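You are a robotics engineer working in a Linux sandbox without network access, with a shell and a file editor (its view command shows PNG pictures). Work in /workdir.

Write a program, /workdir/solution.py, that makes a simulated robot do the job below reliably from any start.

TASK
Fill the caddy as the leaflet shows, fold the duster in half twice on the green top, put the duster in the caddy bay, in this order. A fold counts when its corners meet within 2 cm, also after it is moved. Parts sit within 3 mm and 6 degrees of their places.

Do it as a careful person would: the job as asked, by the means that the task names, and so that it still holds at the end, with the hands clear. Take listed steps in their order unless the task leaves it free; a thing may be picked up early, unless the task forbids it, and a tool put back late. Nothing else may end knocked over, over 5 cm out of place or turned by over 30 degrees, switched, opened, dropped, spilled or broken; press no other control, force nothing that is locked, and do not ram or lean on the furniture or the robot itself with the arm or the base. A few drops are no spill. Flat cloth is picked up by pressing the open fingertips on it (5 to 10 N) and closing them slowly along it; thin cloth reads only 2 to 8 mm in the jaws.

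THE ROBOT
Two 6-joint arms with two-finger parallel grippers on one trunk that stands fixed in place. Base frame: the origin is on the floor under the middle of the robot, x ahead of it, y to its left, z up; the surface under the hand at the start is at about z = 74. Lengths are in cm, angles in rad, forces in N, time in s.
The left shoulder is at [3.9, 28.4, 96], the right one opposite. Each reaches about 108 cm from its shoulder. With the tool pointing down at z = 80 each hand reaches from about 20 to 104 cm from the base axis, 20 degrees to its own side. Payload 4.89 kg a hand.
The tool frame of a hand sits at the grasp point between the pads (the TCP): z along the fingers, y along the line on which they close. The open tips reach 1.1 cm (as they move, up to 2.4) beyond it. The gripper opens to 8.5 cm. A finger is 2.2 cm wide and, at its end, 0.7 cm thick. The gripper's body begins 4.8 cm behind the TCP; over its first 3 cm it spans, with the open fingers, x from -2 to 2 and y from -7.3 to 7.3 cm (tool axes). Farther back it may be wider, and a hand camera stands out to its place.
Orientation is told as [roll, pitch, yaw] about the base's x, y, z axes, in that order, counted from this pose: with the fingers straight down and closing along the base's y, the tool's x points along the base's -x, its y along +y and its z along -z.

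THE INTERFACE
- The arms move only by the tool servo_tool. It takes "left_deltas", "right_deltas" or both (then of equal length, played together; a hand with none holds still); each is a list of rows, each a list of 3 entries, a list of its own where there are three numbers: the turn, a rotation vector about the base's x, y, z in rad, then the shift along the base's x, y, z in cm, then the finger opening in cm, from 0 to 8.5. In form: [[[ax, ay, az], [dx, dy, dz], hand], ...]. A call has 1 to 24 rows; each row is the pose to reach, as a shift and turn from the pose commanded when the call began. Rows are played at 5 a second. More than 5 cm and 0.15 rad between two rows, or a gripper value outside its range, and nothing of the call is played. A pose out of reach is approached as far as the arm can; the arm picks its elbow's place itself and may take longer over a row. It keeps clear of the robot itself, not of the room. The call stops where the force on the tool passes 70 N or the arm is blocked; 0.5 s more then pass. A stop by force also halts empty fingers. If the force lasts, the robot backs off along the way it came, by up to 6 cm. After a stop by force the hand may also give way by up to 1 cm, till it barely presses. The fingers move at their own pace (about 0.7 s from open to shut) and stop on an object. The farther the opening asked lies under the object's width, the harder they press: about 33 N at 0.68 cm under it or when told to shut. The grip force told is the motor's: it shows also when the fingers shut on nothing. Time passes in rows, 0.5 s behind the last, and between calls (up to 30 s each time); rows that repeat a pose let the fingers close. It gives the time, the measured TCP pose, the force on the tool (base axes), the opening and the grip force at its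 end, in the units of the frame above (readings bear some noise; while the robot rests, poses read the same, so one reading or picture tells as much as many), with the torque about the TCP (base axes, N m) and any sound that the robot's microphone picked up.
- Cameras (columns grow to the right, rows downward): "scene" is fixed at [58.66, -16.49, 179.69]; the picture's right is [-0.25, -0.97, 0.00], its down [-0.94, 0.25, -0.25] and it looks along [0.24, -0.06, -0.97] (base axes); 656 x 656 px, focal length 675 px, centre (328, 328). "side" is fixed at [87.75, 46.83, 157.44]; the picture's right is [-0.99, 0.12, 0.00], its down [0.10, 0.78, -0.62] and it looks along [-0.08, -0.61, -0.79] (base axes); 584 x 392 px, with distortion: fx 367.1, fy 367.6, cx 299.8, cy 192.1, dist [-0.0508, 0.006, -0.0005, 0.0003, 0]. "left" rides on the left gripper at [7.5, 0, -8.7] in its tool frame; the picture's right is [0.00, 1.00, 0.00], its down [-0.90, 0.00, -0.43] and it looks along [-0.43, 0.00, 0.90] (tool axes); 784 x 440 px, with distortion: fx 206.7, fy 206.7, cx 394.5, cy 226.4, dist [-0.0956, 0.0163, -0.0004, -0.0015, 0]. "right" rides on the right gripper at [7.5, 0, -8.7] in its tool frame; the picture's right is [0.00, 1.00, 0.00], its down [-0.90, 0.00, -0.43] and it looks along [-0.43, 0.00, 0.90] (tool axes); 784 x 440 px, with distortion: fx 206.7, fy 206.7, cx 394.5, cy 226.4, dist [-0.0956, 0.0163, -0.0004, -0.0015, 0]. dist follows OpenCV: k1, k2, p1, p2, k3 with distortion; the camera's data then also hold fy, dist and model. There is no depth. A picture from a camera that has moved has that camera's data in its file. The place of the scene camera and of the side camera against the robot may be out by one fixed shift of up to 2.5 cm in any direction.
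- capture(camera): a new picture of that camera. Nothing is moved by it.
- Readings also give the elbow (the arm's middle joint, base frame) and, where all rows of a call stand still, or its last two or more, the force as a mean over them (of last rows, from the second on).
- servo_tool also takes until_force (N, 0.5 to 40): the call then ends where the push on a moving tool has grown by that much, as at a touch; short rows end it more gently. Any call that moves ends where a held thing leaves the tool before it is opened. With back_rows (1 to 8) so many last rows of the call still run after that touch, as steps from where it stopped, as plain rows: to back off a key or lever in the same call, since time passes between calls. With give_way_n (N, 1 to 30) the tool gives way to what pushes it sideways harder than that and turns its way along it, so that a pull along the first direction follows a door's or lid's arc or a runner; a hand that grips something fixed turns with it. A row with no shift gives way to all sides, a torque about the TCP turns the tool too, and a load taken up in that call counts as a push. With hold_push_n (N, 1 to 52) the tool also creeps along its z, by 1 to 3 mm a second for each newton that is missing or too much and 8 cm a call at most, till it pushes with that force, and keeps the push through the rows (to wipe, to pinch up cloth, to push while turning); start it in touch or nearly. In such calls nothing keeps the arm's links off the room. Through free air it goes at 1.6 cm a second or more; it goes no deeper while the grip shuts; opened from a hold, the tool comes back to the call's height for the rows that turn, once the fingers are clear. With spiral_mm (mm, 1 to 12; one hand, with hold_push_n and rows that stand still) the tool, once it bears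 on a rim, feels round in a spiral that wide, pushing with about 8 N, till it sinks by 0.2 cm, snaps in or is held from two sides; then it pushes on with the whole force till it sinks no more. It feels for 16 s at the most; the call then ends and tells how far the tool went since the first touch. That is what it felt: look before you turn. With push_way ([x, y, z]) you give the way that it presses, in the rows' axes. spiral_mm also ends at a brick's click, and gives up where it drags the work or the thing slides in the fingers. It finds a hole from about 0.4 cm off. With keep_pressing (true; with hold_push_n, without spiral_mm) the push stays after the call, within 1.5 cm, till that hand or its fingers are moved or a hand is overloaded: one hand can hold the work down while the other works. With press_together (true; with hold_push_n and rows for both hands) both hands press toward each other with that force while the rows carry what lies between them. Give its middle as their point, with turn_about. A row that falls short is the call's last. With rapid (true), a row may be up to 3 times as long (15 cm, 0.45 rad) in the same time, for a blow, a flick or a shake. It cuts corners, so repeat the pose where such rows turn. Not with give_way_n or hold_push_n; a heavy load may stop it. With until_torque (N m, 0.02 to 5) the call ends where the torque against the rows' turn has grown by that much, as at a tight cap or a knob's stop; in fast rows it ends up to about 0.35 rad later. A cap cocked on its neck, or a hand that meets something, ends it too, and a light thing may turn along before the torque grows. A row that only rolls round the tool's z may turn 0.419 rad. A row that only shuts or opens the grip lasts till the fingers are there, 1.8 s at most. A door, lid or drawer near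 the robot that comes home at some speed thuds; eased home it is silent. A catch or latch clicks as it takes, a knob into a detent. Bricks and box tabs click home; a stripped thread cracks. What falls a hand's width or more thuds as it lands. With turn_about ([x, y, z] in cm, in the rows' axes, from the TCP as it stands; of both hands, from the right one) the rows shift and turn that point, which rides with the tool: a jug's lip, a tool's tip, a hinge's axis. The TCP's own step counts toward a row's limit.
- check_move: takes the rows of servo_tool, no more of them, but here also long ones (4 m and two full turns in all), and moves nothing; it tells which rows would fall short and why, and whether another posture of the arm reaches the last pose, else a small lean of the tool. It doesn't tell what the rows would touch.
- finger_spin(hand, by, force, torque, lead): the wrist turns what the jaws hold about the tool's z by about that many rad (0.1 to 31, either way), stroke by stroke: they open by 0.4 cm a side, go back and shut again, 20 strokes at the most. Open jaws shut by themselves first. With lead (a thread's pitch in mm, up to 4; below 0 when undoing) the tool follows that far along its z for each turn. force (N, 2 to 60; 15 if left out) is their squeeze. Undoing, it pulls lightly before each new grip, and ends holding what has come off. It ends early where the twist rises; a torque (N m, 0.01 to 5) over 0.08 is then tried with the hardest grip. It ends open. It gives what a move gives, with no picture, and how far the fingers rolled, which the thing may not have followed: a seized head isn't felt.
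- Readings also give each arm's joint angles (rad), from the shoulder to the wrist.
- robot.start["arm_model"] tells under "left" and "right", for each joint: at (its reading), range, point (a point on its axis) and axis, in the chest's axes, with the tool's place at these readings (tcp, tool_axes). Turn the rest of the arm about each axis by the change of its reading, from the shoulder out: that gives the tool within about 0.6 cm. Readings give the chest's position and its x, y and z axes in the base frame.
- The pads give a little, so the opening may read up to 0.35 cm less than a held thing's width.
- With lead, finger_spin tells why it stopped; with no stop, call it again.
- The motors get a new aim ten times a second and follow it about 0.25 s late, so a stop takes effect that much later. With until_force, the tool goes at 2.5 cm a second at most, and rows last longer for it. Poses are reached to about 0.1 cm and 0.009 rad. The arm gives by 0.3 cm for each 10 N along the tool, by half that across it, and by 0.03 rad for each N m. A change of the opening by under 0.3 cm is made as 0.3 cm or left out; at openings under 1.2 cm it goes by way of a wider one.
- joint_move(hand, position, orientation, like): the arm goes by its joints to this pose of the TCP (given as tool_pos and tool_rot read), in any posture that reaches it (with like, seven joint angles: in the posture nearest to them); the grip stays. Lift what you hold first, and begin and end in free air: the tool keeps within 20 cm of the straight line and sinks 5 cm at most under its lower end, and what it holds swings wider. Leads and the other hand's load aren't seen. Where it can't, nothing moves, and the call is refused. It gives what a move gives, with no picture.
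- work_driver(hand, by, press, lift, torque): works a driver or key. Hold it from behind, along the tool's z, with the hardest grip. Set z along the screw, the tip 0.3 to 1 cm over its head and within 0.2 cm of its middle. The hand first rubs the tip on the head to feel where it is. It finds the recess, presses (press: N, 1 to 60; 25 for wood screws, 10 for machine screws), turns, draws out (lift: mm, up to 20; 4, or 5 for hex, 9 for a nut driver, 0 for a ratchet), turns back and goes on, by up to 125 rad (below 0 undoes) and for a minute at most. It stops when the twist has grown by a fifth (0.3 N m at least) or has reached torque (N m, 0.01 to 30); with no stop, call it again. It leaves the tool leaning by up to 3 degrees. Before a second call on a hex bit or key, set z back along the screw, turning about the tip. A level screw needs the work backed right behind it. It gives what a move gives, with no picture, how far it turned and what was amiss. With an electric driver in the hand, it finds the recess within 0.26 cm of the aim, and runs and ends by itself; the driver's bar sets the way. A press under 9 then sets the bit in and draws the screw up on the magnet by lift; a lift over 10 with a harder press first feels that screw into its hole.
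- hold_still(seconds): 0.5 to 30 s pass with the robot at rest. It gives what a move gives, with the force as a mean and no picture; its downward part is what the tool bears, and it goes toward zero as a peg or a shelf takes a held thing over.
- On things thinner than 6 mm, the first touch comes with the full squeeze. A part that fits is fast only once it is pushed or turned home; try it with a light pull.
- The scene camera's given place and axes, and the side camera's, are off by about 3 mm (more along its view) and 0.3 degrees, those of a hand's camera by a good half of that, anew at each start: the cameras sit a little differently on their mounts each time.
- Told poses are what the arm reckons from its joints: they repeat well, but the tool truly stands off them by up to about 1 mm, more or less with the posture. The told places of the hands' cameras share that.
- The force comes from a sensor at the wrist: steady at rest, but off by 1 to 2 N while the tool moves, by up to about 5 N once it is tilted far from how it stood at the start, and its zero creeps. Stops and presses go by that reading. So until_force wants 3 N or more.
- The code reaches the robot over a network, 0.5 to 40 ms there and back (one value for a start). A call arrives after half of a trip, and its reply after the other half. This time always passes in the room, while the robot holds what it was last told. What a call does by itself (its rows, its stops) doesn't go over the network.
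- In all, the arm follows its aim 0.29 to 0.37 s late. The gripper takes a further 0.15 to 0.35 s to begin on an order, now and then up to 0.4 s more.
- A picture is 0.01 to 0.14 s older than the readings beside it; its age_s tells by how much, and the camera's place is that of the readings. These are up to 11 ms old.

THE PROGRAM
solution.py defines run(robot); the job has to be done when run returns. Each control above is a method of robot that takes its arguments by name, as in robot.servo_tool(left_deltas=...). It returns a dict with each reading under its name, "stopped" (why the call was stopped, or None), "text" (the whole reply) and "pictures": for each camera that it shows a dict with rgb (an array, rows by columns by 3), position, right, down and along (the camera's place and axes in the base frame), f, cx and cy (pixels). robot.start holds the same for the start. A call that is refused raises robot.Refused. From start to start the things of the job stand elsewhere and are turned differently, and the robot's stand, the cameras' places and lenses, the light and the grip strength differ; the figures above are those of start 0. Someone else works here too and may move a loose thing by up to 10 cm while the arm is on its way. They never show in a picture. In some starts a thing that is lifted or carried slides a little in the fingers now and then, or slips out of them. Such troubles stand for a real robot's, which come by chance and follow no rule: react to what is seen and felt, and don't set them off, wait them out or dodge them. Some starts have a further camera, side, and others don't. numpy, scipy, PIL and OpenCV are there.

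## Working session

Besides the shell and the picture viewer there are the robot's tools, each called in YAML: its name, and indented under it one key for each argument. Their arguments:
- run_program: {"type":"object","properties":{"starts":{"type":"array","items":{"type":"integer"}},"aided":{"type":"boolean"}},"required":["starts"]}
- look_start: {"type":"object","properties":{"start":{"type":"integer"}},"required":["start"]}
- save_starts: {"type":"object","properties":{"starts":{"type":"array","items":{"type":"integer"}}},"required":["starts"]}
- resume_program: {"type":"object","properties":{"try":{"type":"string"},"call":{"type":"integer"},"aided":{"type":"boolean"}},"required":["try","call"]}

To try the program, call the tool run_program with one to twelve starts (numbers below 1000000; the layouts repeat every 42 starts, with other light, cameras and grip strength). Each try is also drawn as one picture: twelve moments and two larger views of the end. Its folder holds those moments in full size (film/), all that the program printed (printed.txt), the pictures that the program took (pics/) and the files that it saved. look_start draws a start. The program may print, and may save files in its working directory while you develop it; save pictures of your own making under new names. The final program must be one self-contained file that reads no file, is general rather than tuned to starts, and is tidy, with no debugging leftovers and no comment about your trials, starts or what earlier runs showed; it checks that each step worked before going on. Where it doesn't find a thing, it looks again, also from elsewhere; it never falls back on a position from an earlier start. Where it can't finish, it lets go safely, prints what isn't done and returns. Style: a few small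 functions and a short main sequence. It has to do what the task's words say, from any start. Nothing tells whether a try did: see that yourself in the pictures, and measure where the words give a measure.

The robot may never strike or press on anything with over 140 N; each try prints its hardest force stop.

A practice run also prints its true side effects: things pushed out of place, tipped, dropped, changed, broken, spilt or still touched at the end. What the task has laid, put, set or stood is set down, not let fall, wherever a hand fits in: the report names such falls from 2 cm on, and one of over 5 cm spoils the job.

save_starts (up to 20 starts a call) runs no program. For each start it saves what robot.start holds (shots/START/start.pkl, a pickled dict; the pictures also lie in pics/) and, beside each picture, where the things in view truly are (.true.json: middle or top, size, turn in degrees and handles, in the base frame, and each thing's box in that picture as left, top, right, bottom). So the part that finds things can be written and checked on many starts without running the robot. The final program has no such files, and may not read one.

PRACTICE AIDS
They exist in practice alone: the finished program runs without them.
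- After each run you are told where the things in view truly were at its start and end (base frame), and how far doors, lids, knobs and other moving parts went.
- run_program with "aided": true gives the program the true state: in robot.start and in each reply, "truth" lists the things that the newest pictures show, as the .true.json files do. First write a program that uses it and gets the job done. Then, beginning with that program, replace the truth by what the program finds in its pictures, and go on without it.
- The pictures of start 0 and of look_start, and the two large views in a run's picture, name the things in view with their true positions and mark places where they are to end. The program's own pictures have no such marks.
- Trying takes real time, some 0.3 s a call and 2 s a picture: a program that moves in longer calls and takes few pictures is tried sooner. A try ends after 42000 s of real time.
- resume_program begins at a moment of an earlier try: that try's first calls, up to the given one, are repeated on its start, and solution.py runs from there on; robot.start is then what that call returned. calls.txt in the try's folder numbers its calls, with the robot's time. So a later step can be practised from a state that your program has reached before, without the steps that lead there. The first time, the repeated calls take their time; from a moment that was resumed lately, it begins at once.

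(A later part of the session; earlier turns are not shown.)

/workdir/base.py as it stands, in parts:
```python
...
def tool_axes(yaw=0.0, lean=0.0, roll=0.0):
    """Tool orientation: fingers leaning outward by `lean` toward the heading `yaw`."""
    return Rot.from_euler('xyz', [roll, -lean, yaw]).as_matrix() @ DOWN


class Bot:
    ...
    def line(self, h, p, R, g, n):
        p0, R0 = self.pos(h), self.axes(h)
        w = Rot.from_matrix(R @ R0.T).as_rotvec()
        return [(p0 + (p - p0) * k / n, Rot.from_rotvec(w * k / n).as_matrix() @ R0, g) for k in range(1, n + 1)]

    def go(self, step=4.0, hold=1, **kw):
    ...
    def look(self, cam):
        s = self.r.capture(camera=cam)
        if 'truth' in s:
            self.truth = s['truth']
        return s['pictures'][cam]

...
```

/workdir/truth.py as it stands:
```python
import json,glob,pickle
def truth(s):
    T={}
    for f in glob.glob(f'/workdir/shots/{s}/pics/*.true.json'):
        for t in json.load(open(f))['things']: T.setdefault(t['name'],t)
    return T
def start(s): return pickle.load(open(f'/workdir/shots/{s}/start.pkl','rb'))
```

run_program:
  starts: [0]
  aided: true

```text
start 0: the program ran to its end; ended at 17 s after 15 calls; force stops 0; side effects: proof cloth is still touched; picture: runs/002_start0/film.png
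truly, at the start (base frame, cm): caddy middle [77.9, -45.5, 75.1], turned -86.0 degrees; cyan ink pot middle [97.7, -29.6, 76.1], turned 54.0 degrees; magenta ink pot middle [85.0, -1.4, 76.1], turned 132.0 degrees; yellow ink pot middle [60.7, -23.7, 76.1], turned 58.0 degrees; black ink pot middle [81.3, -26.5, 76.1], turned -58.0 degrees; stand magnifier middle [88.0, -23.9, 76.4], turned -112.0 degrees; dropper bottle middle [80.1, -12.9, 77.5], turned 50.0 degrees; small dabber middle [74.4, -28.1, 76.6], turned 177.0 degrees; round proof stamp middle [95.8, -13.8, 76.5], turned 153.0 degrees; marking crayon middle [66.9, -20.8, 76.3], turned -87.0 degrees; duster middle [71.7, 15.1, 76.1], its own corners [[75.6, 16.7, 74.1], [82.2, 12.2, 75.6], [64.4, 18.3, 74.1], [70.7, 24.4, 74.1]], 24% lying open; green top top [92.0, -15.0, 74.0], turned -90.0 degrees; caddy bay top [84.0, -45.1, 74.8], turned -86.0 degrees
truly, at the end (base frame, cm): caddy middle [77.9, -45.5, 75.1], turned -86.0 degrees; cyan ink pot middle [97.7, -29.6, 76.1], turned 54.0 degrees; magenta ink pot middle [85.0, -1.4, 76.1], turned 132.0 degrees; yellow ink pot middle [60.7, -23.7, 76.1], turned 58.0 degrees; black ink pot middle [81.3, -26.5, 76.1], turned -58.0 degrees; stand magnifier middle [88.0, -23.9, 76.4], turned -112.0 degrees; dropper bottle middle [80.1, -12.9, 77.5], turned 50.0 degrees; small dabber middle [74.4, -28.1, 76.6], turned 177.0 degrees; round proof stamp middle [95.8, -13.8, 76.5], turned 153.0 degrees; marking crayon middle [66.9, -20.8, 76.3], turned -87.0 degrees; duster middle [70.8, 14.8, 110.0], its own corners [[75.6, 15.9, 100.3], [71.8, 13.6, 100.9], [63.2, 19.4, 105.6], [71.4, 18.4, 103.5]], 16% lying open; green top top [92.0, -15.0, 74.0], turned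 -90.0 degrees; caddy bay top [84.0, -45.1, 74.8], turned -86.0 degrees
t angles: [0.199, 0.764, 0.0, 1.496, 2.26, 1.571, 0.199]
left_elbow: [34.69, 35.51, 126.7]
right_tool_pos: [60.02, -44.98, 99.99]
right_tool_rot: [-0.002, -0.003, 0.0]
right_wrist_force: [0.0, 0.5, -0.3]
right_wrist_torque: [-0.08, 0.0, -0.01]
right_opening: 8.52
right_gripper_force: 0.0
right_joint angles: [-0.305, 0.134, 0.0, 1.799, 1.937, 1.571, -0.305]
right_elbow: [11.7, -43.0, 138.08]
left joints allow a turn about the tool's z of: [3.142, -2.793]
chest position: [-0.01, -0.01, 95.99]
chest axes: [[1.0, 0.0, 0.0001], [0.0, 1.0, 0.0], [-0.0001, 0.0, 1.0]]
t: 13.6
left_tool_pos: [71.63, 15.12, 77.52]
left_tool_rot: [0.002, 0.0, 0.0]
left_wrist_force: [-0.2, 0.2, 1.0]
left_mean force: [-0.24, 0.31, 0.99]
left_wrist_torque: [-0.07, -0.01, -0.01]
left_opening: 0.24
left_gripper_force: 32.6
left_joint angles: [0.199, 0.764, 0.0, 1.496, 2.26, 1.573, 0.199]
left_elbow: [34.69, 35.51, 126.7]
right_tool_pos: [60.02, -44.98, 99.99]
right_tool_rot: [-0.002, -0.003, 0.0]
right_wrist_force: [-0.2, 0.7, -0.4]
right_mean force: [-0.15, 0.63, -0.45]
right_wrist_torque: [-0.1, -0.03, -0.01]
right_opening: 8.52
right_gripper_force: 0.1
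right_joint angles: [-0.305, 0.134, 0.0, 1.799, 1.937, 1.571, -0.305]
right_elbow: [11.7, -43.0, 138.08]
left joints allow a turn about the tool's z of: [3.142, -2.793]
chest position: [-0.0, -0.01, 95.99]
chest axes: [[1.0, 0.0, 0.0], [0.0, 1.0, 0.0], [0.0, 0.0, 1.0]]
t: 16.7
left_tool_pos: [71.72, 15.04, 117.95]
left_tool_rot: [0.002, 0.0, 0.0]
left_wrist_force: [-0.3, 0.1, 0.3]
left_wrist_torque: [-0.04, -0.07, -0.03]
left_opening: 0.24
left_gripper_force: 33.0
left_joint angles: [0.199, 0.538, 0.0, 0.784, 1.321, 1.573, 0.199]
left_elbow: [27.19, 37.01, 132.5]
right_tool_pos: [60.03, -44.98, 99.99]
right_tool_rot: [-0.002, -0.003, 0.0]
right_wrist_force: [0.0, 0.5, -0.4]
right_wrist_torque: [-0.08, 0.01, -0.01]
right_opening: 8.52
right_gripper_force: 0.1
right_joint angles: [-0.305, 0.134, 0.0, 1.799, 1.937, 1.571, -0.305]
right_elbow: [11.63, -43.02, 138.12]
left joints allow a turn about the tool's z of: [3.142, -2.793]
chest position: [-0.0, -0.01, 95.99]
chest axes: [[1.0, 0.0, 0.0], [0.0, 1.0, 0.0], [0.0, 0.0, 1.0]] 36.30402183532715
{'name': 'duster', 'centre': [70.8, 14.8, 110.0], 'corners': [[63.2, 19.5, 105.6], [67.9, 6.7, 106.8], [78.7, 14.3, 109.1], [78.2, 18.2, 103.5]], 'top_z': 117.3, 'own_corners': [[75.6, 15.9, 100.3], [71.9, 13.6, 100.9], [63.2, 19.5, 105.6], [71.4, 18.5, 103.5]], 'lies_open': 0.16}
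39.94868326187134
```

```bash
cd /workdir; ls -R runs/002_start0; head -c 2500 runs/002_start0/printed.txt; grep -E '^[0-9.]+$' runs/002_start0/printed.txt; cat runs/002_start0/calls.txt | cut -c1-200
```

```text
runs/002_start0:
calls.txt
film
film.png
pics
printed.txt
solution.py

runs/002_start0/film:
00_0s.png
01_0s.png
02_6s.png
03_6s.png
04_6s.png
05_14s.png
06_14s.png
07_17s.png
08_17s.png
09_17s.png
10_17s.png
11_17s.png

runs/002_start0/pics:
000_left.json
000_left.png
000_right.json
000_right.png
000_scene.json
000_scene.png
000_side.json
000_side.png
002_right.json
002_right.png
003_left.json
003_left.png
005_right.json
005_right.png
008_right.json
008_right.png
014_scene.json
014_scene.png
015_side.json
015_side.png
016_left.json
016_left.png
017_right.json
017_right.png
[{'name': 'caddy', 'centre': [77.9, -45.5, 75.1], 'size': [22.0, 34.0, 2.2], 'yaw': -86.0, 'tilt': 0, 'foot_top_z': [74.0, 76.2]}, {'name': 'cyan ink pot', 'centre': [97.7, -29.6, 76.1], 'size': [3.2, 3.2, 4.2], 'yaw': 54.0, 'tilt': 0, 'foot_top_z': [74.0, 78.2]}, {'name': 'magenta ink pot', 'centre
t: 1.8
left_tool_pos: [71.71, 15.13, 92.01]
left_tool_rot: [0.0, 0.0, 0.0]
left_wrist_force: [-0.1, 0.1, 0.7]
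left_wrist_torque: [-0.03, -0.02, 0.0]
left_opening: 8.52
left_gripper_force: 0.1
left_joint angles: [0.199, 0.588, 0.0, 1.381, 1.969, 1.571, 0.199]
left_elbow: [29.01, 36.7, 131.4]
right_tool_pos: [61.96, -41.99, 92.01]
right_tool_rot: [0.0, 0.002, 0.0]
right_wrist_force: [0.1, 0.4, 0.1]
right_wrist_torque: [-0.05, 0.02, -0.01]
right_opening: 8.52
right_gripper_force: 0.1
right_joint angles: [-0.241, 0.265, 0.0, 1.864, 2.129, 1.571, -0.243]
right_elbow: [16.99, -44.02, 137.01]
left joints allow a turn about the tool's z of: [3.142, -2.793]
right joints allow a turn about the tool's z of: [3.142, -2.793]
chest position: [-0.01, -0.01, 95.99]
chest axes: [[1.0, 0.0, 0.0001], [0.0, 1.0, 0.0], [-0.0001, 0.0, 1.0]] ['stopped', 'text', 't', 'left_tool_pos', 'left_tool_rot', 'left_wrist_force', 'left_wrist_torque', 'left_opening', 'left_gripper_force', 'left_joint angles', 'left_elbow', 'right_tool_pos', 'right_tool_rot', 'right_wrist_force', 'right_wrist_torque', 'right_opening', 'right_gripper_force', 'right_joint angles', 'right_elbow', "left joints allow a turn about the tool's z of", "right joints allow a turn about the tool's z of", 'chest position', 'chest axes', 'truth', 'pictures'] None 1.2171611785888672
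2.8570659160614014
8.62419867515564
t: 10.4
left_tool_pos: [71.64, 15.12, 77.52]
left_tool_rot: [0.0, 0.0, 0.0]
left_wrist_force: [-0.2, 0.3, 1.0]
left_wrist_torque: [-0.03, -0.03, 0.01]
left_opening: 6.04
left_gripper_force: 0.3
left_joint angles: [0.199, 0.764, 0.0, 1.496, 2.26, 1.571, 0.199]
left_elbow: [34.69, 35.51, 126.7]
right_tool_pos: [60.02, -44.98, 99.99]
right_tool_rot: [-0.002, -0.003, 0.0]
right_wrist_force: [0.0, 0.5, -0.3]
right_wrist_torque: [-0.08, 0.0, -0.01]
right_opening: 8.52
right_gripper_force: 0.0
right_joint angles: [-0.305, 0.134, 0.0, 1.799, 1.937, 1.571, -0.305]
right_elbow: [11.7, -43.0, 138.08]
left joints allow a turn about the tool's z of: [3.142, -2.793]
chest position: [-0.01, -0.01, 95.99]
chest axes: [[1.0, 0.0, 0.0001], [0.0, 1.0, 0.0], [-0.0001, 0.0, 1.0]]
t: 13.6
left_tool_pos: [71.63, 15.12, 77.52]
left_tool_2.8570659160614014
8.62419867515564
39.94868326187134
1 1.8 s servo_tool
2 1.8 s capture
3 1.8 s capture
4 3.4 s servo_tool
5 3.4 s capture
6 6.0 s servo_tool
7 6.0 s capture
8 8.7 s servo_tool
9 10.4 s servo_tool
10 13.6 s servo_tool
11 16.7 s servo_tool
12 16.7 s capture
13 16.8 s capture
14 16.8 s capture
15 16.9 s capture
```

View /workdir/runs/002_start0/film.png

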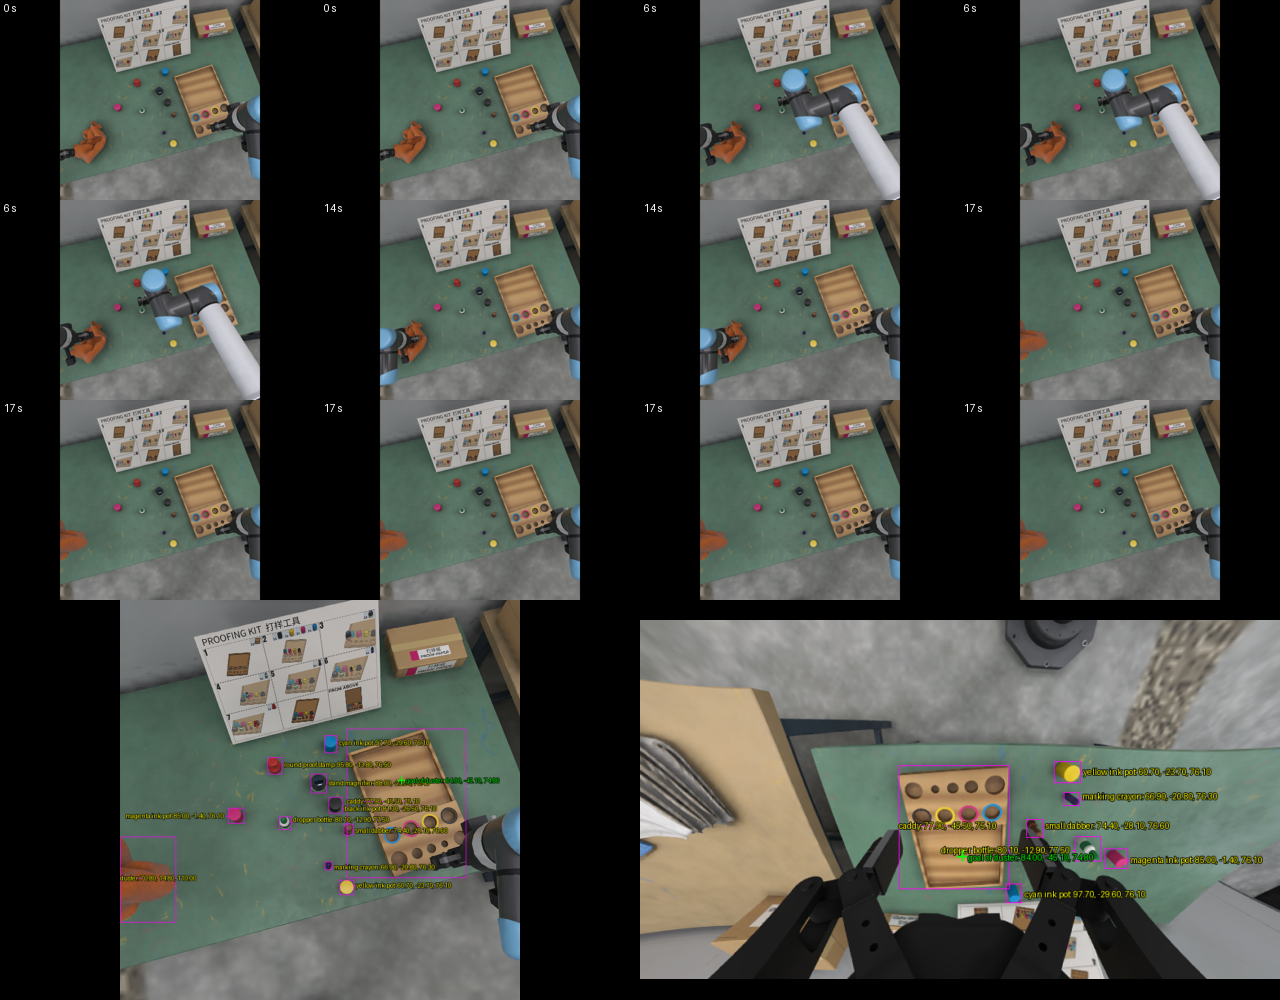

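```bash
cd /workdir; cat > mont.py <<'E'
import sys,cv2,numpy as np,glob,os
def mont(files,out,cols=2,w=784,h=None):
    ims=[]
    for f in files:
        im=cv2.imread(f); s=w/im.shape[1]
        im=cv2.resize(im,None,fx=s,fy=s,interpolation=cv2.INTER_AREA if s<1 else cv2.INTER_CUBIC)
        cv2.putText(im,os.path.basename(f)[:-4],(5,18),0,0.55,(0,255,255),2); ims.append(im)
    rows=[]
    for i in range(0,len(ims),cols):
        r=ims[i:i+cols]; H=max(x.shape[0] for x in r)
        r=[cv2.copyMakeBorder(x,0,H-x.shape[0],0,w-x.shape[1],0) for x in r]+[np.zeros((H,w,3),np.uint8)]*(cols-len(r))
        rows.append(np.hstack(r))
    cv2.imwrite(out,np.vstack(rows))
if __name__=='__main__':
    mont(sys.argv[3:],'/workdir/v/m.png',int(sys.argv[1]),int(sys.argv[2]))
E
python3 mont.py 2 900 runs/002_start0/pics/{002_right,003_left,005_right,008_right,015_side,016_left}.png
```

```text
(no output)
```

View /workdir/v/m.png

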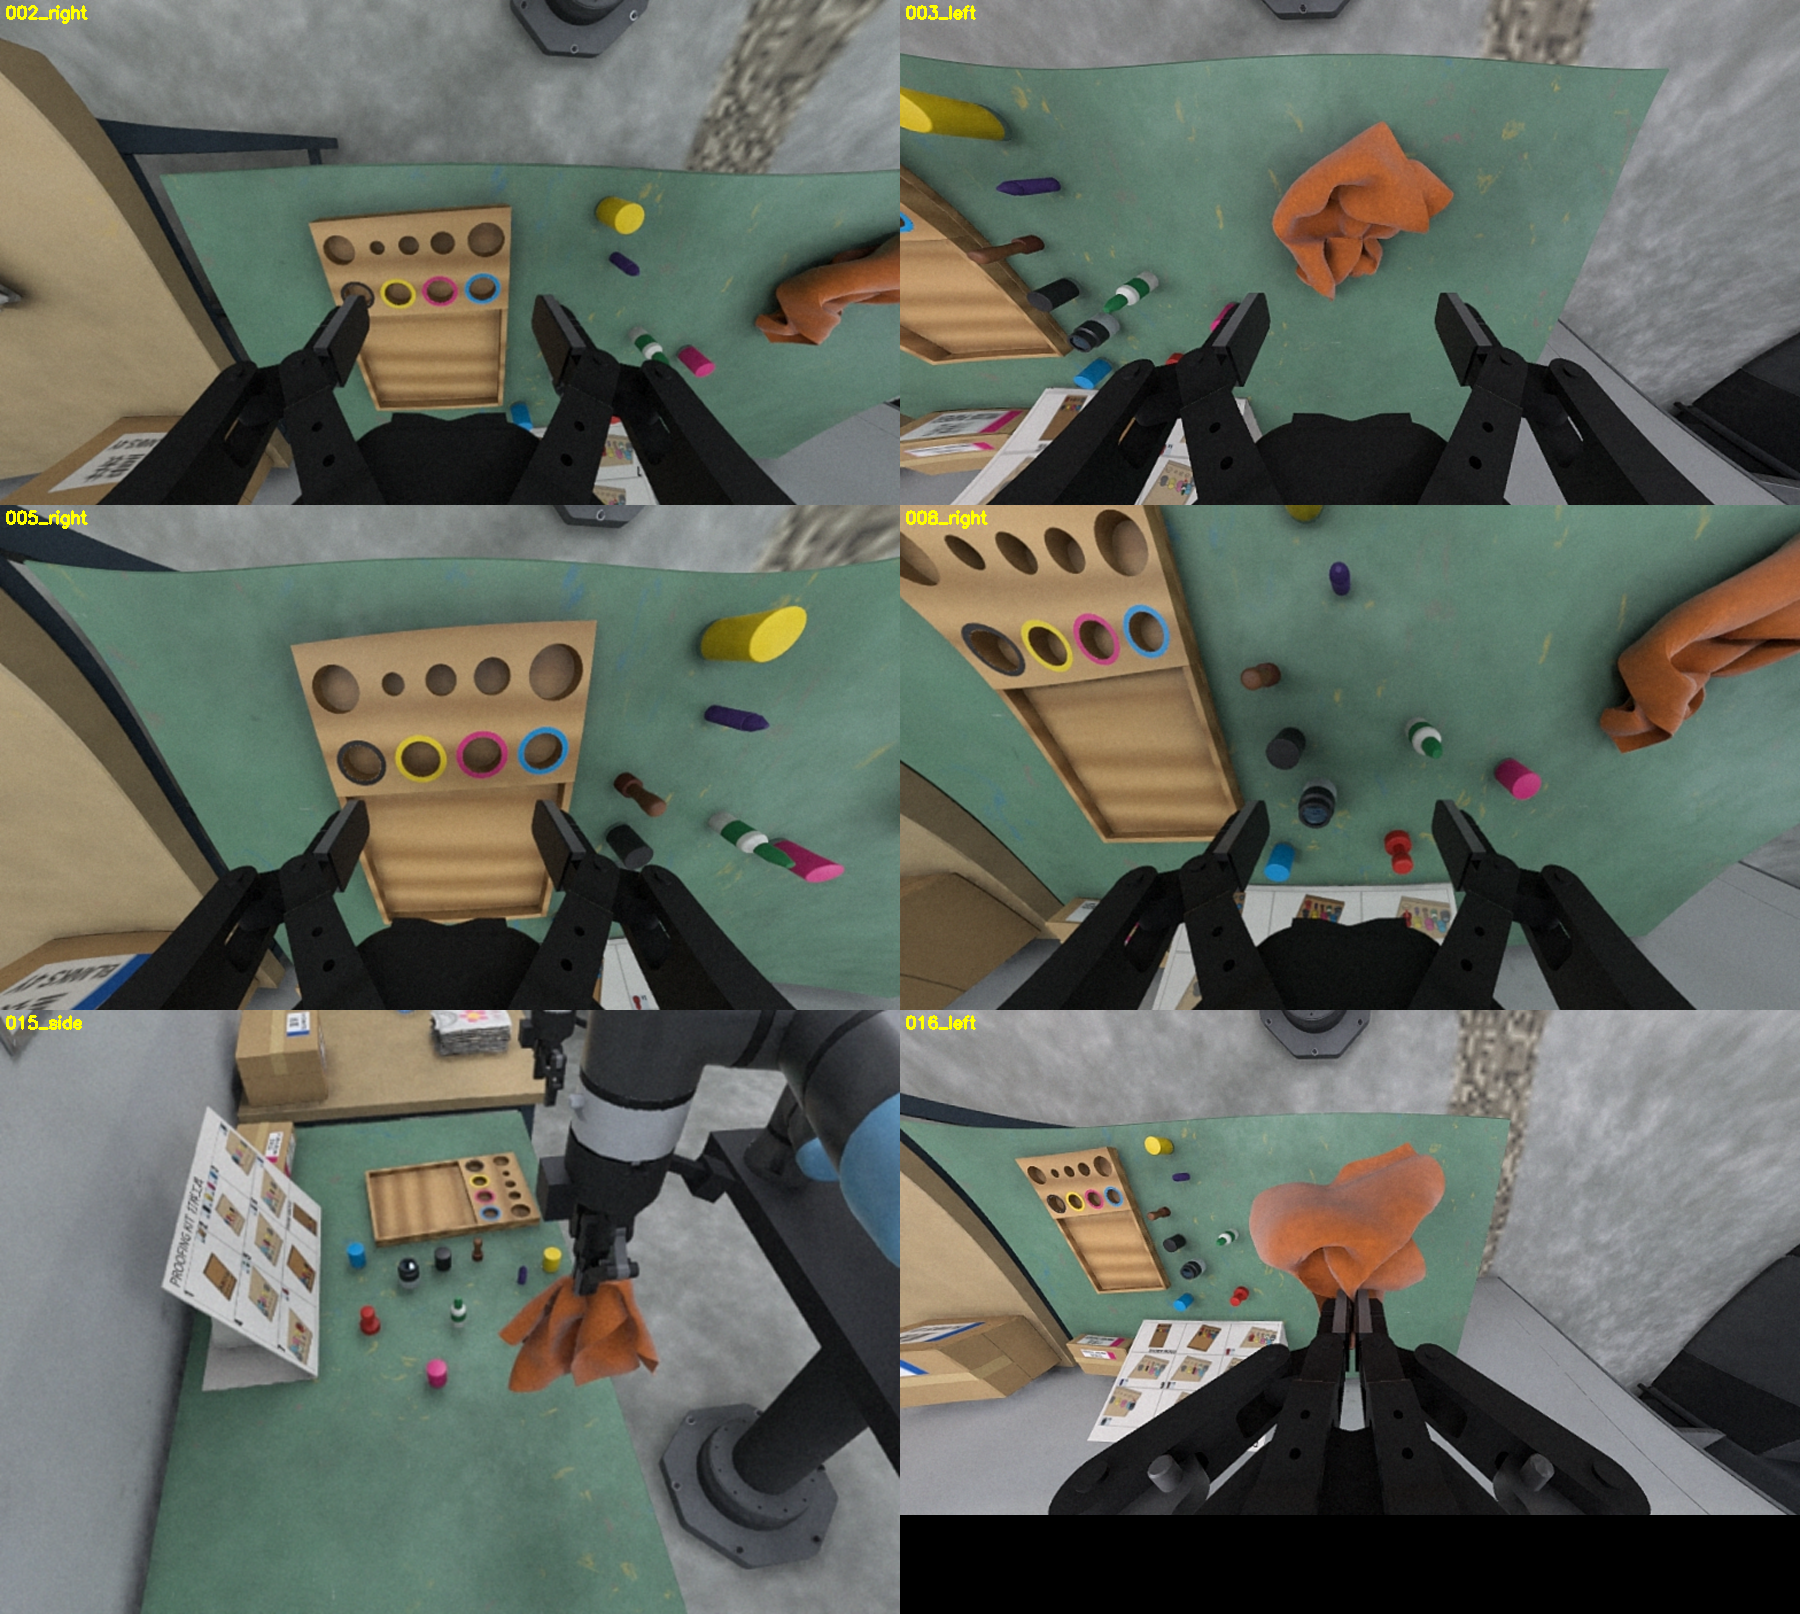

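```bash
cd /workdir; cat > cam.py <<'E'
import json,cv2,numpy as np
def load(f):
    f=f[:-4] if f.endswith('.png') else f
    d=json.load(open(f+'.json')); d={k:(np.array(v) if isinstance(v,list) else v) for k,v in d.items()}
    d['rgb']=cv2.imread(f+'.png')[:,:,::-1].copy(); return d
def project(pic,P):
    d=np.asarray(P,float)-pic['position']
    z=np.maximum(d@pic['along'],1e-3); x=d@pic['right']/z; y=d@pic['down']/z
    if 'dist' in pic:
        k1,k2,p1,p2,k3=pic['dist']; r=x*x+y*y; g=1+r*(k1+r*(k2+r*k3))
        x,y=x*g+2*p1*x*y+p2*(r+2*x*x),y*g+p1*(r+2*y*y)+2*p2*x*y
    return np.stack([pic['cx']+pic['f']*x,pic['cy']+pic.get('fy',pic['f'])*y],-1)
def sample(pic,P,img=None):
    uv=project(pic,P).astype(np.float32)
    return cv2.remap(pic['rgb'] if img is None else img,uv[...,0],uv[...,1],cv2.INTER_CUBIC)
E
python3 -c "
from cam import *
out=[]
for f in ['005_right','002_right']:
    p=load('runs/002_start0/pics/'+f)
    a=np.radians(-86); ex=np.array([np.cos(a),np.sin(a),0]); ey=np.array([-np.sin(a),np.cos(a),0])
    u,v=np.meshgrid(np.arange(-13,13,.025),np.arange(-2,-19,-.025))
    P=np.array([77.9,-45.5,76.2])+u[...,None]*ex+v[...,None]*ey
    im=sample(p,P)[:,:,::-1].copy()
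    for k in range(-12,13): cv2.line(im,(int((k+13)*40),0),(int((k+13)*40),10 if k%5 else 30),(0,0,0))
    for k in range(-18,-2): cv2.line(im,(0,int((-2-k)*40)),(10 if k%5 else 30,int((-2-k)*40)),(0,0,0))
    out.append(im)
cv2.imwrite('v/m.png',np.vstack(out))
"
```

```text
(no output)
```

View /workdir/v/m.png

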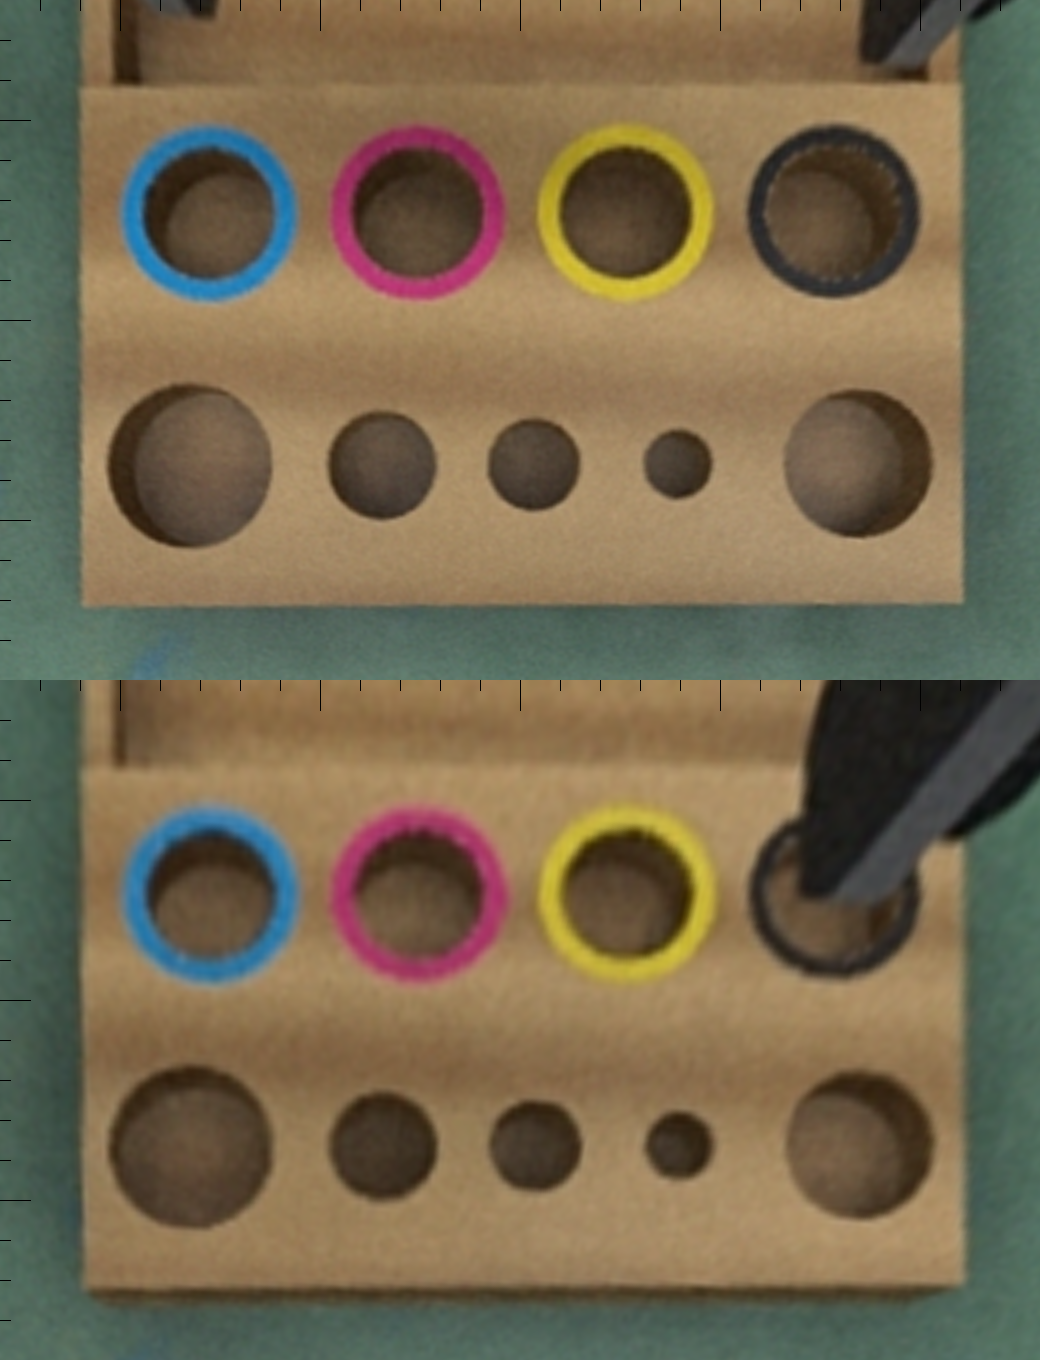

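```bash
cd /workdir; cat > exp.py <<'E'

def run(robot):
    b = Bot(robot)
    T = {t['name']: t for t in b.truth}
    b.go(right=([45, -62, 106], tool_axes(-0.3)), left=([45, 55, 106], tool_axes(0.3)))
    b.look('scene')
    b.go(right=([72, -35, 112], tool_axes(0, 0.1)))
    b.look('right')
    b.go(right=([72, -8, 112], tool_axes(0.4, 0.1)))
    b.look('right')
    c = T['caddy']; a = np.radians(c['yaw'])
    m = np.array(c['centre']) + 10.3 * np.array([np.sin(a), -np.cos(a), 0])
    h = np.arctan2(m[1] + 42, m[0] - 6)
    for yaw in (0, -1.4, 1.4):
        R = tool_axes(h + yaw)
        b.go(right=([*(m[:2] - 3 * R[:2, 0]), 87], R), hold=2)
        b.look('right')
    for n, t in T.items():
        if 'foot_top_z' in t and n not in ('caddy', 'leaflet'):
            p = np.array(t['centre'])
            if np.linalg.norm(p[:2] - [6, -42]) < 97:
                h = np.arctan2(p[1] + 42, p[0] - 6)
                b.go(right=([p[0] - 4 * np.cos(h), p[1] - 4 * np.sin(h), 86.5], tool_axes(h, 0.8)), hold=2)
                b.look('right'); print(n)
E
cat base.py exp.py > solution.py
```

```text
(no output)
```

run_program:
  starts: [0,2,4,8,10,13]
  aided: true

```text
start 0: the program ran to its end; ended at 44 s after 30 calls; force stops 0; side effects: none; picture: runs/003_start0/film.png
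truly, at the start (base frame, cm): caddy middle [77.9, -45.5, 75.1], turned -86.0 degrees; cyan ink pot middle [97.7, -29.6, 76.1], turned 54.0 degrees; magenta ink pot middle [85.0, -1.4, 76.1], turned 132.0 degrees; yellow ink pot middle [60.7, -23.7, 76.1], turned 58.0 degrees; black ink pot middle [81.3, -26.5, 76.1], turned -58.0 degrees; stand magnifier middle [88.0, -23.9, 76.4], turned -112.0 degrees; dropper bottle middle [80.1, -12.9, 77.5], turned 50.0 degrees; small dabber middle [74.4, -28.1, 76.6], turned 177.0 degrees; round proof stamp middle [95.8, -13.8, 76.5], turned 153.0 degrees; marking crayon middle [66.9, -20.8, 76.3], turned -87.0 degrees; duster middle [71.7, 15.1, 76.1], its own corners [[75.6, 16.7, 74.1], [82.2, 12.2, 75.6], [64.4, 18.3, 74.1], [70.7, 24.4, 74.1]], 24% lying open; green top top [92.0, -15.0, 74.0], turned -90.0 degrees; caddy bay top [84.0, -45.1, 74.8], turned -86.0 degrees
truly, at the end (base frame, cm): caddy middle [77.9, -45.5, 75.1], turned -86.0 degrees; cyan ink pot middle [97.7, -29.6, 76.1], turned 54.0 degrees; magenta ink pot middle [85.0, -1.4, 76.1], turned 132.0 degrees; yellow ink pot middle [60.7, -23.7, 76.1], turned 58.0 degrees; black ink pot middle [81.3, -26.5, 76.1], turned -58.0 degrees; stand magnifier middle [88.0, -23.9, 76.4], turned -112.0 degrees; dropper bottle middle [80.1, -12.9, 77.5], turned 50.0 degrees; small dabber middle [74.4, -28.1, 76.6], turned 177.0 degrees; round proof stamp middle [95.8, -13.8, 76.5], turned 153.0 degrees; marking crayon middle [66.9, -20.8, 76.3], turned -87.0 degrees; duster middle [71.7, 15.1, 76.1], its own corners [[75.6, 16.7, 74.1], [82.2, 12.2, 75.6], [64.4, 18.3, 74.1], [70.7, 24.4, 74.1]], 24% lying open; green top top [92.0, -15.0, 74.0], turned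 -90.0 degrees; caddy bay top [84.0, -45.1, 74.8], turned -86.0 degrees
cyan ink pot
magenta ink pot
yellow ink pot
black ink pot
stand magnifier
dropper bottle
small dabber
round proof stamp
marking crayon

start 2: the program ran to its end; ended at 39 s after 30 calls; force stops 0; side effects: none; picture: runs/003_start2/film.png
truly, at the start (base frame, cm): caddy middle [83.9, -47.4, 75.1], turned -86.0 degrees; cyan ink pot middle [71.0, -30.3, 76.1], turned 61.0 degrees; magenta ink pot middle [72.6, -16.4, 76.1], turned 177.0 degrees; yellow ink pot middle [97.0, -22.8, 76.1], turned -171.0 degrees; black ink pot middle [90.3, -16.6, 76.1], turned -110.0 degrees; stand magnifier middle [77.5, -9.0, 76.4], turned 23.0 degrees; dropper bottle middle [93.6, -3.6, 77.5], turned -48.0 degrees; small dabber middle [93.8, -28.1, 76.6], turned -13.0 degrees; round proof stamp middle [82.0, -25.4, 76.5], turned 23.0 degrees; marking crayon middle [90.2, -8.5, 76.3], turned -142.0 degrees; duster middle [71.6, 15.8, 76.3], its own corners [[74.1, 14.4, 74.1], [78.5, 9.5, 74.1], [66.1, 16.9, 74.1], [67.4, 25.2, 74.1]], 19% lying open; green top top [92.0, -10.0, 74.0], turned -90.0 degrees; caddy bay top [90.0, -47.0, 74.8], turned -86.0 degrees
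truly, at the end (base frame, cm): caddy middle [83.9, -47.4, 75.1], turned -86.0 degrees; cyan ink pot middle [71.0, -30.3, 76.1], turned 61.0 degrees; magenta ink pot middle [72.6, -16.4, 76.1], turned 177.0 degrees; yellow ink pot middle [97.0, -22.8, 76.1], turned -171.0 degrees; black ink pot middle [90.3, -16.6, 76.1], turned -110.0 degrees; stand magnifier middle [77.5, -9.0, 76.4], turned 23.0 degrees; dropper bottle middle [93.6, -3.6, 77.5], turned -48.0 degrees; small dabber middle [93.8, -28.1, 76.6], turned -13.0 degrees; round proof stamp middle [82.0, -25.4, 76.5], turned 23.0 degrees; marking crayon middle [90.2, -8.5, 76.3], turned -142.0 degrees; duster middle [71.6, 15.8, 76.3], its own corners [[74.1, 14.4, 74.1], [78.5, 9.5, 74.1], [66.1, 16.9, 74.1], [67.4, 25.2, 74.1]], 19% lying open; green top top [92.0, -10.0, 74.0], turned -90.0 degrees; caddy bay top [90.0, -47.0, 74.8], turned -86.0 degrees; leaflet middle [115.6, -14.9, 87.3], turned -92.0 degrees
cyan ink pot
magenta ink pot
yellow ink pot
black ink pot
stand magnifier
dropper bottle
small dabber
round proof stamp
marking crayon

start 4: the program ran to its end; ended at 38 s after 28 calls; force stops 0; side effects: none; picture: runs/003_start4/film.png
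truly, at the start (base frame, cm): caddy middle [73.3, -44.6, 75.1], turned -158.0 degrees; cyan ink pot middle [79.0, -20.8, 76.1], turned 88.0 degrees; magenta ink pot middle [92.4, -12.2, 76.1], turned 27.0 degrees; yellow ink pot middle [78.0, -12.4, 76.1], turned -32.0 degrees; black ink pot middle [70.2, 3.8, 76.1], turned 62.0 degrees; stand magnifier middle [88.8, -6.0, 76.4], turned 177.0 degrees; dropper bottle middle [81.3, 0.8, 77.5], turned 0.0 degrees; small dabber middle [95.1, -28.2, 76.6], turned 127.0 degrees; round proof stamp middle [90.2, 10.0, 76.5], turned 169.0 degrees; marking crayon middle [83.9, -8.3, 76.3], turned -109.0 degrees; duster middle [67.3, 23.1, 76.0], its own corners [[70.8, 22.3, 74.1], [74.7, 17.7, 76.4], [61.0, 30.0, 74.1], [69.2, 33.3, 74.1]], 23% lying open; green top top [87.0, -5.0, 74.0], turned -90.0 degrees; caddy bay top [75.6, -50.2, 74.8], turned -158.0 degrees
truly, at the end (base frame, cm): caddy middle [73.3, -44.6, 75.1], turned -158.0 degrees; cyan ink pot middle [79.0, -20.8, 76.1], turned 88.0 degrees; magenta ink pot middle [92.4, -12.2, 76.1], turned 27.0 degrees; yellow ink pot middle [78.0, -12.4, 76.1], turned -32.0 degrees; black ink pot middle [70.2, 3.8, 76.1], turned 62.0 degrees; stand magnifier middle [88.8, -6.0, 76.4], turned 177.0 degrees; dropper bottle middle [81.3, 0.8, 77.5], turned 0.0 degrees; small dabber middle [95.1, -28.2, 76.6], turned 127.0 degrees; round proof stamp middle [90.2, 10.0, 76.5], turned 169.0 degrees; marking crayon middle [83.9, -8.3, 76.3], turned -109.0 degrees; duster middle [67.3, 23.1, 76.0], its own corners [[70.8, 22.3, 74.1], [74.7, 17.7, 76.4], [61.0, 30.0, 74.1], [69.2, 33.3, 74.1]], 23% lying open; green top top [87.0, -5.0, 74.0], turned -90.0 degrees;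 caddy bay top [75.6, -50.2, 74.8], turned -158.0 degrees; leaflet middle [109.9, -12.5, 87.3], turned -88.0 degrees
cyan ink pot
magenta ink pot
yellow ink pot
black ink pot
stand magnifier
dropper bottle
small dabber
marking crayon

start 8: the program ran to its end; ended at 38 s after 28 calls; force stops 0; side effects: none; picture: runs/003_start8/film.png
truly, at the start (base frame, cm): caddy middle [82.4, -54.6, 75.1], turned -85.0 degrees; cyan ink pot middle [90.4, -34.5, 76.1], turned -45.0 degrees; magenta ink pot middle [91.6, 5.4, 76.1], turned 38.0 degrees; yellow ink pot middle [68.9, -26.8, 76.1], turned 134.0 degrees; black ink pot middle [83.8, -19.8, 76.1], turned -70.0 degrees; stand magnifier middle [67.8, -15.5, 76.4], turned 70.0 degrees; dropper bottle middle [81.9, -6.5, 77.5], turned 37.0 degrees; small dabber middle [87.4, -11.3, 76.6], turned 85.0 degrees; round proof stamp middle [90.6, -6.2, 76.5], turned 80.0 degrees; marking crayon middle [74.6, -8.9, 76.3], turned 17.0 degrees; duster middle [79.0, 24.3, 76.2], its own corners [[81.0, 23.0, 74.1], [83.8, 19.7, 75.8], [69.5, 27.7, 74.1], [80.0, 35.4, 74.1]], 22% lying open; green top top [92.0, -10.0, 74.0], turned -90.0 degrees; caddy bay top [88.4, -54.1, 74.8], turned -85.0 degrees
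truly, at the end (base frame, cm): caddy middle [82.4, -54.6, 75.1], turned -85.0 degrees; cyan ink pot middle [90.4, -34.5, 76.1], turned -45.0 degrees; magenta ink pot middle [91.6, 5.4, 76.1], turned 38.0 degrees; yellow ink pot middle [68.9, -26.8, 76.1], turned 134.0 degrees; black ink pot middle [83.8, -19.8, 76.1], turned -70.0 degrees; stand magnifier middle [67.8, -15.5, 76.4], turned 70.0 degrees; dropper bottle middle [81.9, -6.5, 77.5], turned 37.0 degrees; small dabber middle [87.4, -11.3, 76.6], turned 85.0 degrees; round proof stamp middle [90.6, -6.2, 76.5], turned 80.0 degrees; marking crayon middle [74.6, -8.9, 76.3], turned 17.0 degrees; duster middle [79.0, 24.3, 76.2], its own corners [[81.0, 23.0, 74.1], [83.8, 19.7, 75.8], [69.5, 27.7, 74.1], [80.0, 35.4, 74.1]], 22% lying open; green top top [92.0, -10.0, 74.0], turned -90.0 degrees; caddy bay top [88.4, -54.1, 74.8], turned -85.0 degrees; leaflet middle [113.7, -17.0, 87.3], turned -91.0 degrees
cyan ink pot
yellow ink pot
black ink pot
stand magnifier
dropper bottle
small dabber
round proof stamp
marking crayon

start 10: the program ran to its end; ended at 42 s after 30 calls; force stops 0; side effects: none; picture: runs/003_start10/film.png
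truly, at the start (base frame, cm): caddy middle [72.3, -55.8, 75.1], turned -167.0 degrees; cyan ink pot middle [61.3, -22.2, 76.1], turned 11.0 degrees; magenta ink pot middle [93.1, -15.7, 76.1], turned 172.0 degrees; yellow ink pot middle [57.0, -32.3, 76.1], turned -20.0 degrees; black ink pot middle [89.7, -26.2, 76.1], turned -22.0 degrees; stand magnifier middle [78.4, -7.6, 76.4], turned 47.0 degrees; dropper bottle middle [65.4, -32.7, 77.5], turned -35.0 degrees; small dabber middle [77.1, -25.4, 76.6], turned 96.0 degrees; round proof stamp middle [75.5, -32.3, 76.5], turned -12.0 degrees; marking crayon middle [73.2, -15.6, 76.3], turned 86.0 degrees; duster middle [73.7, 6.3, 76.3], its own corners [[75.8, 2.1, 74.1], [78.0, -1.9, 76.2], [61.9, 9.1, 74.3], [77.1, 14.2, 74.1]], 24% lying open; green top top [87.0, -20.0, 74.0], turned -90.0 degrees; caddy bay top [73.7, -61.7, 74.8], turned -167.0 degrees
truly, at the end (base frame, cm): caddy middle [72.3, -55.8, 75.1], turned -167.0 degrees; cyan ink pot middle [61.3, -22.2, 76.1], turned 11.0 degrees; magenta ink pot middle [93.1, -15.7, 76.1], turned 172.0 degrees; yellow ink pot middle [57.0, -32.3, 76.1], turned -20.0 degrees; black ink pot middle [89.7, -26.2, 76.1], turned -22.0 degrees; stand magnifier middle [78.4, -7.6, 76.4], turned 47.0 degrees; dropper bottle middle [65.4, -32.7, 77.5], turned -35.0 degrees; small dabber middle [77.1, -25.4, 76.6], turned 96.0 degrees; round proof stamp middle [75.5, -32.3, 76.5], turned -12.0 degrees; marking crayon middle [73.2, -15.6, 76.3], turned 86.0 degrees; duster middle [73.7, 6.3, 76.3], its own corners [[75.8, 2.1, 74.1], [78.0, -1.9, 76.2], [61.9, 9.1, 74.3], [77.1, 14.2, 74.1]], 24% lying open; green top top [87.0, -20.0, 74.0], turned -90.0 degrees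; caddy bay top [73.7, -61.7, 74.8], turned -167.0 degrees; leaflet middle [109.4, -29.8, 87.3], turned -93.0 degrees
cyan ink pot
magenta ink pot
yellow ink pot
black ink pot
stand magnifier
dropper bottle
small dabber
round proof stamp
marking crayon

start 13: the program ran to its end; ended at 41 s after 30 calls; force stops 0; side effects: none; picture: runs/003_start13/film.png
truly, at the start (base frame, cm): caddy middle [75.3, -51.7, 75.1], turned -71.0 degrees; cyan ink pot middle [94.0, -19.8, 76.1], turned -53.0 degrees; magenta ink pot middle [91.3, -11.8, 76.1], turned -11.0 degrees; yellow ink pot middle [77.2, -31.8, 76.1], turned 20.0 degrees; black ink pot middle [72.8, -18.3, 76.1], turned -52.0 degrees; stand magnifier middle [56.3, -20.3, 76.4], turned 119.0 degrees; dropper bottle middle [78.7, -11.4, 77.5], turned -106.0 degrees; small dabber middle [79.5, -5.7, 76.6], turned -119.0 degrees; round proof stamp middle [71.2, -25.2, 76.5], turned -18.0 degrees; marking crayon middle [83.4, -20.4, 76.3], turned 126.0 degrees; duster middle [66.9, 17.3, 76.1], its own corners [[69.9, 15.3, 74.1], [75.1, 11.4, 76.0], [64.0, 24.1, 76.6], [65.6, 29.6, 74.1]], 21% lying open; green top top [87.0, -20.0, 74.0], turned -90.0 degrees; caddy bay top [81.1, -49.7, 74.8], turned -71.0 degrees
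truly, at the end (base frame, cm): caddy middle [75.3, -51.7, 75.1], turned -71.0 degrees; cyan ink pot middle [94.0, -19.8, 76.1], turned -53.0 degrees; magenta ink pot middle [91.3, -11.8, 76.1], turned -11.0 degrees; yellow ink pot middle [77.2, -31.8, 76.1], turned 20.0 degrees; black ink pot middle [72.8, -18.3, 76.1], turned -52.0 degrees; stand magnifier middle [56.3, -20.3, 76.4], turned 119.0 degrees; dropper bottle middle [78.7, -11.4, 77.5], turned -106.0 degrees; small dabber middle [79.5, -5.7, 76.6], turned -119.0 degrees; round proof stamp middle [71.2, -25.2, 76.5], turned -18.0 degrees; marking crayon middle [83.4, -20.4, 76.3], turned 126.0 degrees; duster middle [66.9, 17.3, 76.1], its own corners [[69.9, 15.3, 74.1], [75.1, 11.4, 76.0], [64.0, 24.1, 76.6], [65.6, 29.6, 74.1]], 21% lying open; green top top [87.0, -20.0, 74.0], turned -90.0 degrees; caddy bay top [81.1, -49.7, 74.8], turned -71.0 degrees; leaflet middle [110.4, -28.4, 87.3], turned -89.0 degrees
cyan ink pot
magenta ink pot
yellow ink pot
black ink pot
stand magnifier
dropper bottle
small dabber
round proof stamp
marking crayon
```

```bash
cd /workdir; ls runs; ls runs/*start0/pics; cat runs/003*/printed.txt
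```

```text
002_start0
003_start0
003_start10
003_start13
003_start2
003_start4
003_start8
runs/002_start0/pics:
000_left.json
000_left.png
000_right.json
000_right.png
000_scene.json
000_scene.png
000_side.json
000_side.png
002_right.json
002_right.png
003_left.json
003_left.png
005_right.json
005_right.png
008_right.json
008_right.png
014_scene.json
014_scene.png
015_side.json
015_side.png
016_left.json
016_left.png
017_right.json
017_right.png

runs/003_start0/pics:
000_left.json
000_left.png
000_right.json
000_right.png
000_scene.json
000_scene.png
000_side.json
000_side.png
002_scene.json
002_scene.png
004_right.json
004_right.png
007_right.json
007_right.png
009_right.json
009_right.png
012_right.json
012_right.png
015_right.json
015_right.png
017_right.json
017_right.png
020_right.json
020_right.png
022_right.json
022_right.png
025_right.json
025_right.png
027_right.json
027_right.png
029_right.json
029_right.png
032_right.json
032_right.png
034_right.json
034_right.png
037_right.json
037_right.png
cyan ink pot
magenta ink pot
yellow ink pot
black ink pot
stand magnifier
dropper bottle
small dabber
round proof stamp
marking crayon
cyan ink pot
magenta ink pot
yellow ink pot
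black ink pot
stand magnifier
dropper bottle
small dabber
round proof stamp
marking crayon
cyan ink pot
magenta ink pot
yellow ink pot
black ink pot
stand magnifier
dropper bottle
small dabber
round proof stamp
marking crayon
cyan ink pot
magenta ink pot
yellow ink pot
black ink pot
stand magnifier
dropper bottle
small dabber
round proof stamp
marking crayon
cyan ink pot
magenta ink pot
yellow ink pot
black ink pot
stand magnifier
dropper bottle
small dabber
marking crayon
cyan ink pot
yellow ink pot
black ink pot
stand magnifier
dropper bottle
small dabber
round proof stamp
marking crayon
```

```bash
cd /workdir; python3 -c "
from cam import *
from truth import *
import glob
rows=[]
names=['yellow ink pot','stand magnifier','dropper bottle','small dabber','round proof stamp','marking crayon']
for s in (0,8,13):
    T=truth(s); fs=sorted(glob.glob(f'runs/003_start{s}/pics/*right.png'))[6:]
    ns=open(f'runs/003_start{s}/printed.txt').read().strip().split('\n')
    row=[]
    for n in names:
        p=load(fs[ns.index(n)]); c=np.array(T[n]['centre']); c[2]=74
        d=c-p['position']; d[2]=0; d/=np.linalg.norm(d); e=np.array([d[1],-d[0],0])
        u,v=np.meshgrid(np.arange(-3,3,.02),np.arange(8.5,-2,-.02))
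        im=sample(p,c+u[...,None]*e+v[...,None]*np.array([0,0,1.]))[:,:,::-1].copy()
        for k in range(0,9): cv2.line(im,(0,int((8.5-k)*50)),(25,int((8.5-k)*50)),(0,0,255)); cv2.putText(im,str(k),(27,int((8.5-k)*50)+4),0,.4,(0,0,255))
        for k in range(-2,3): cv2.line(im,(150+50*k,0),(150+50*k,15),(0,0,255))
        row.append(im)
    rows.append(np.hstack(row))
cv2.imwrite('v/m.png',np.vstack(rows))
"
```

```text
(no output)
```

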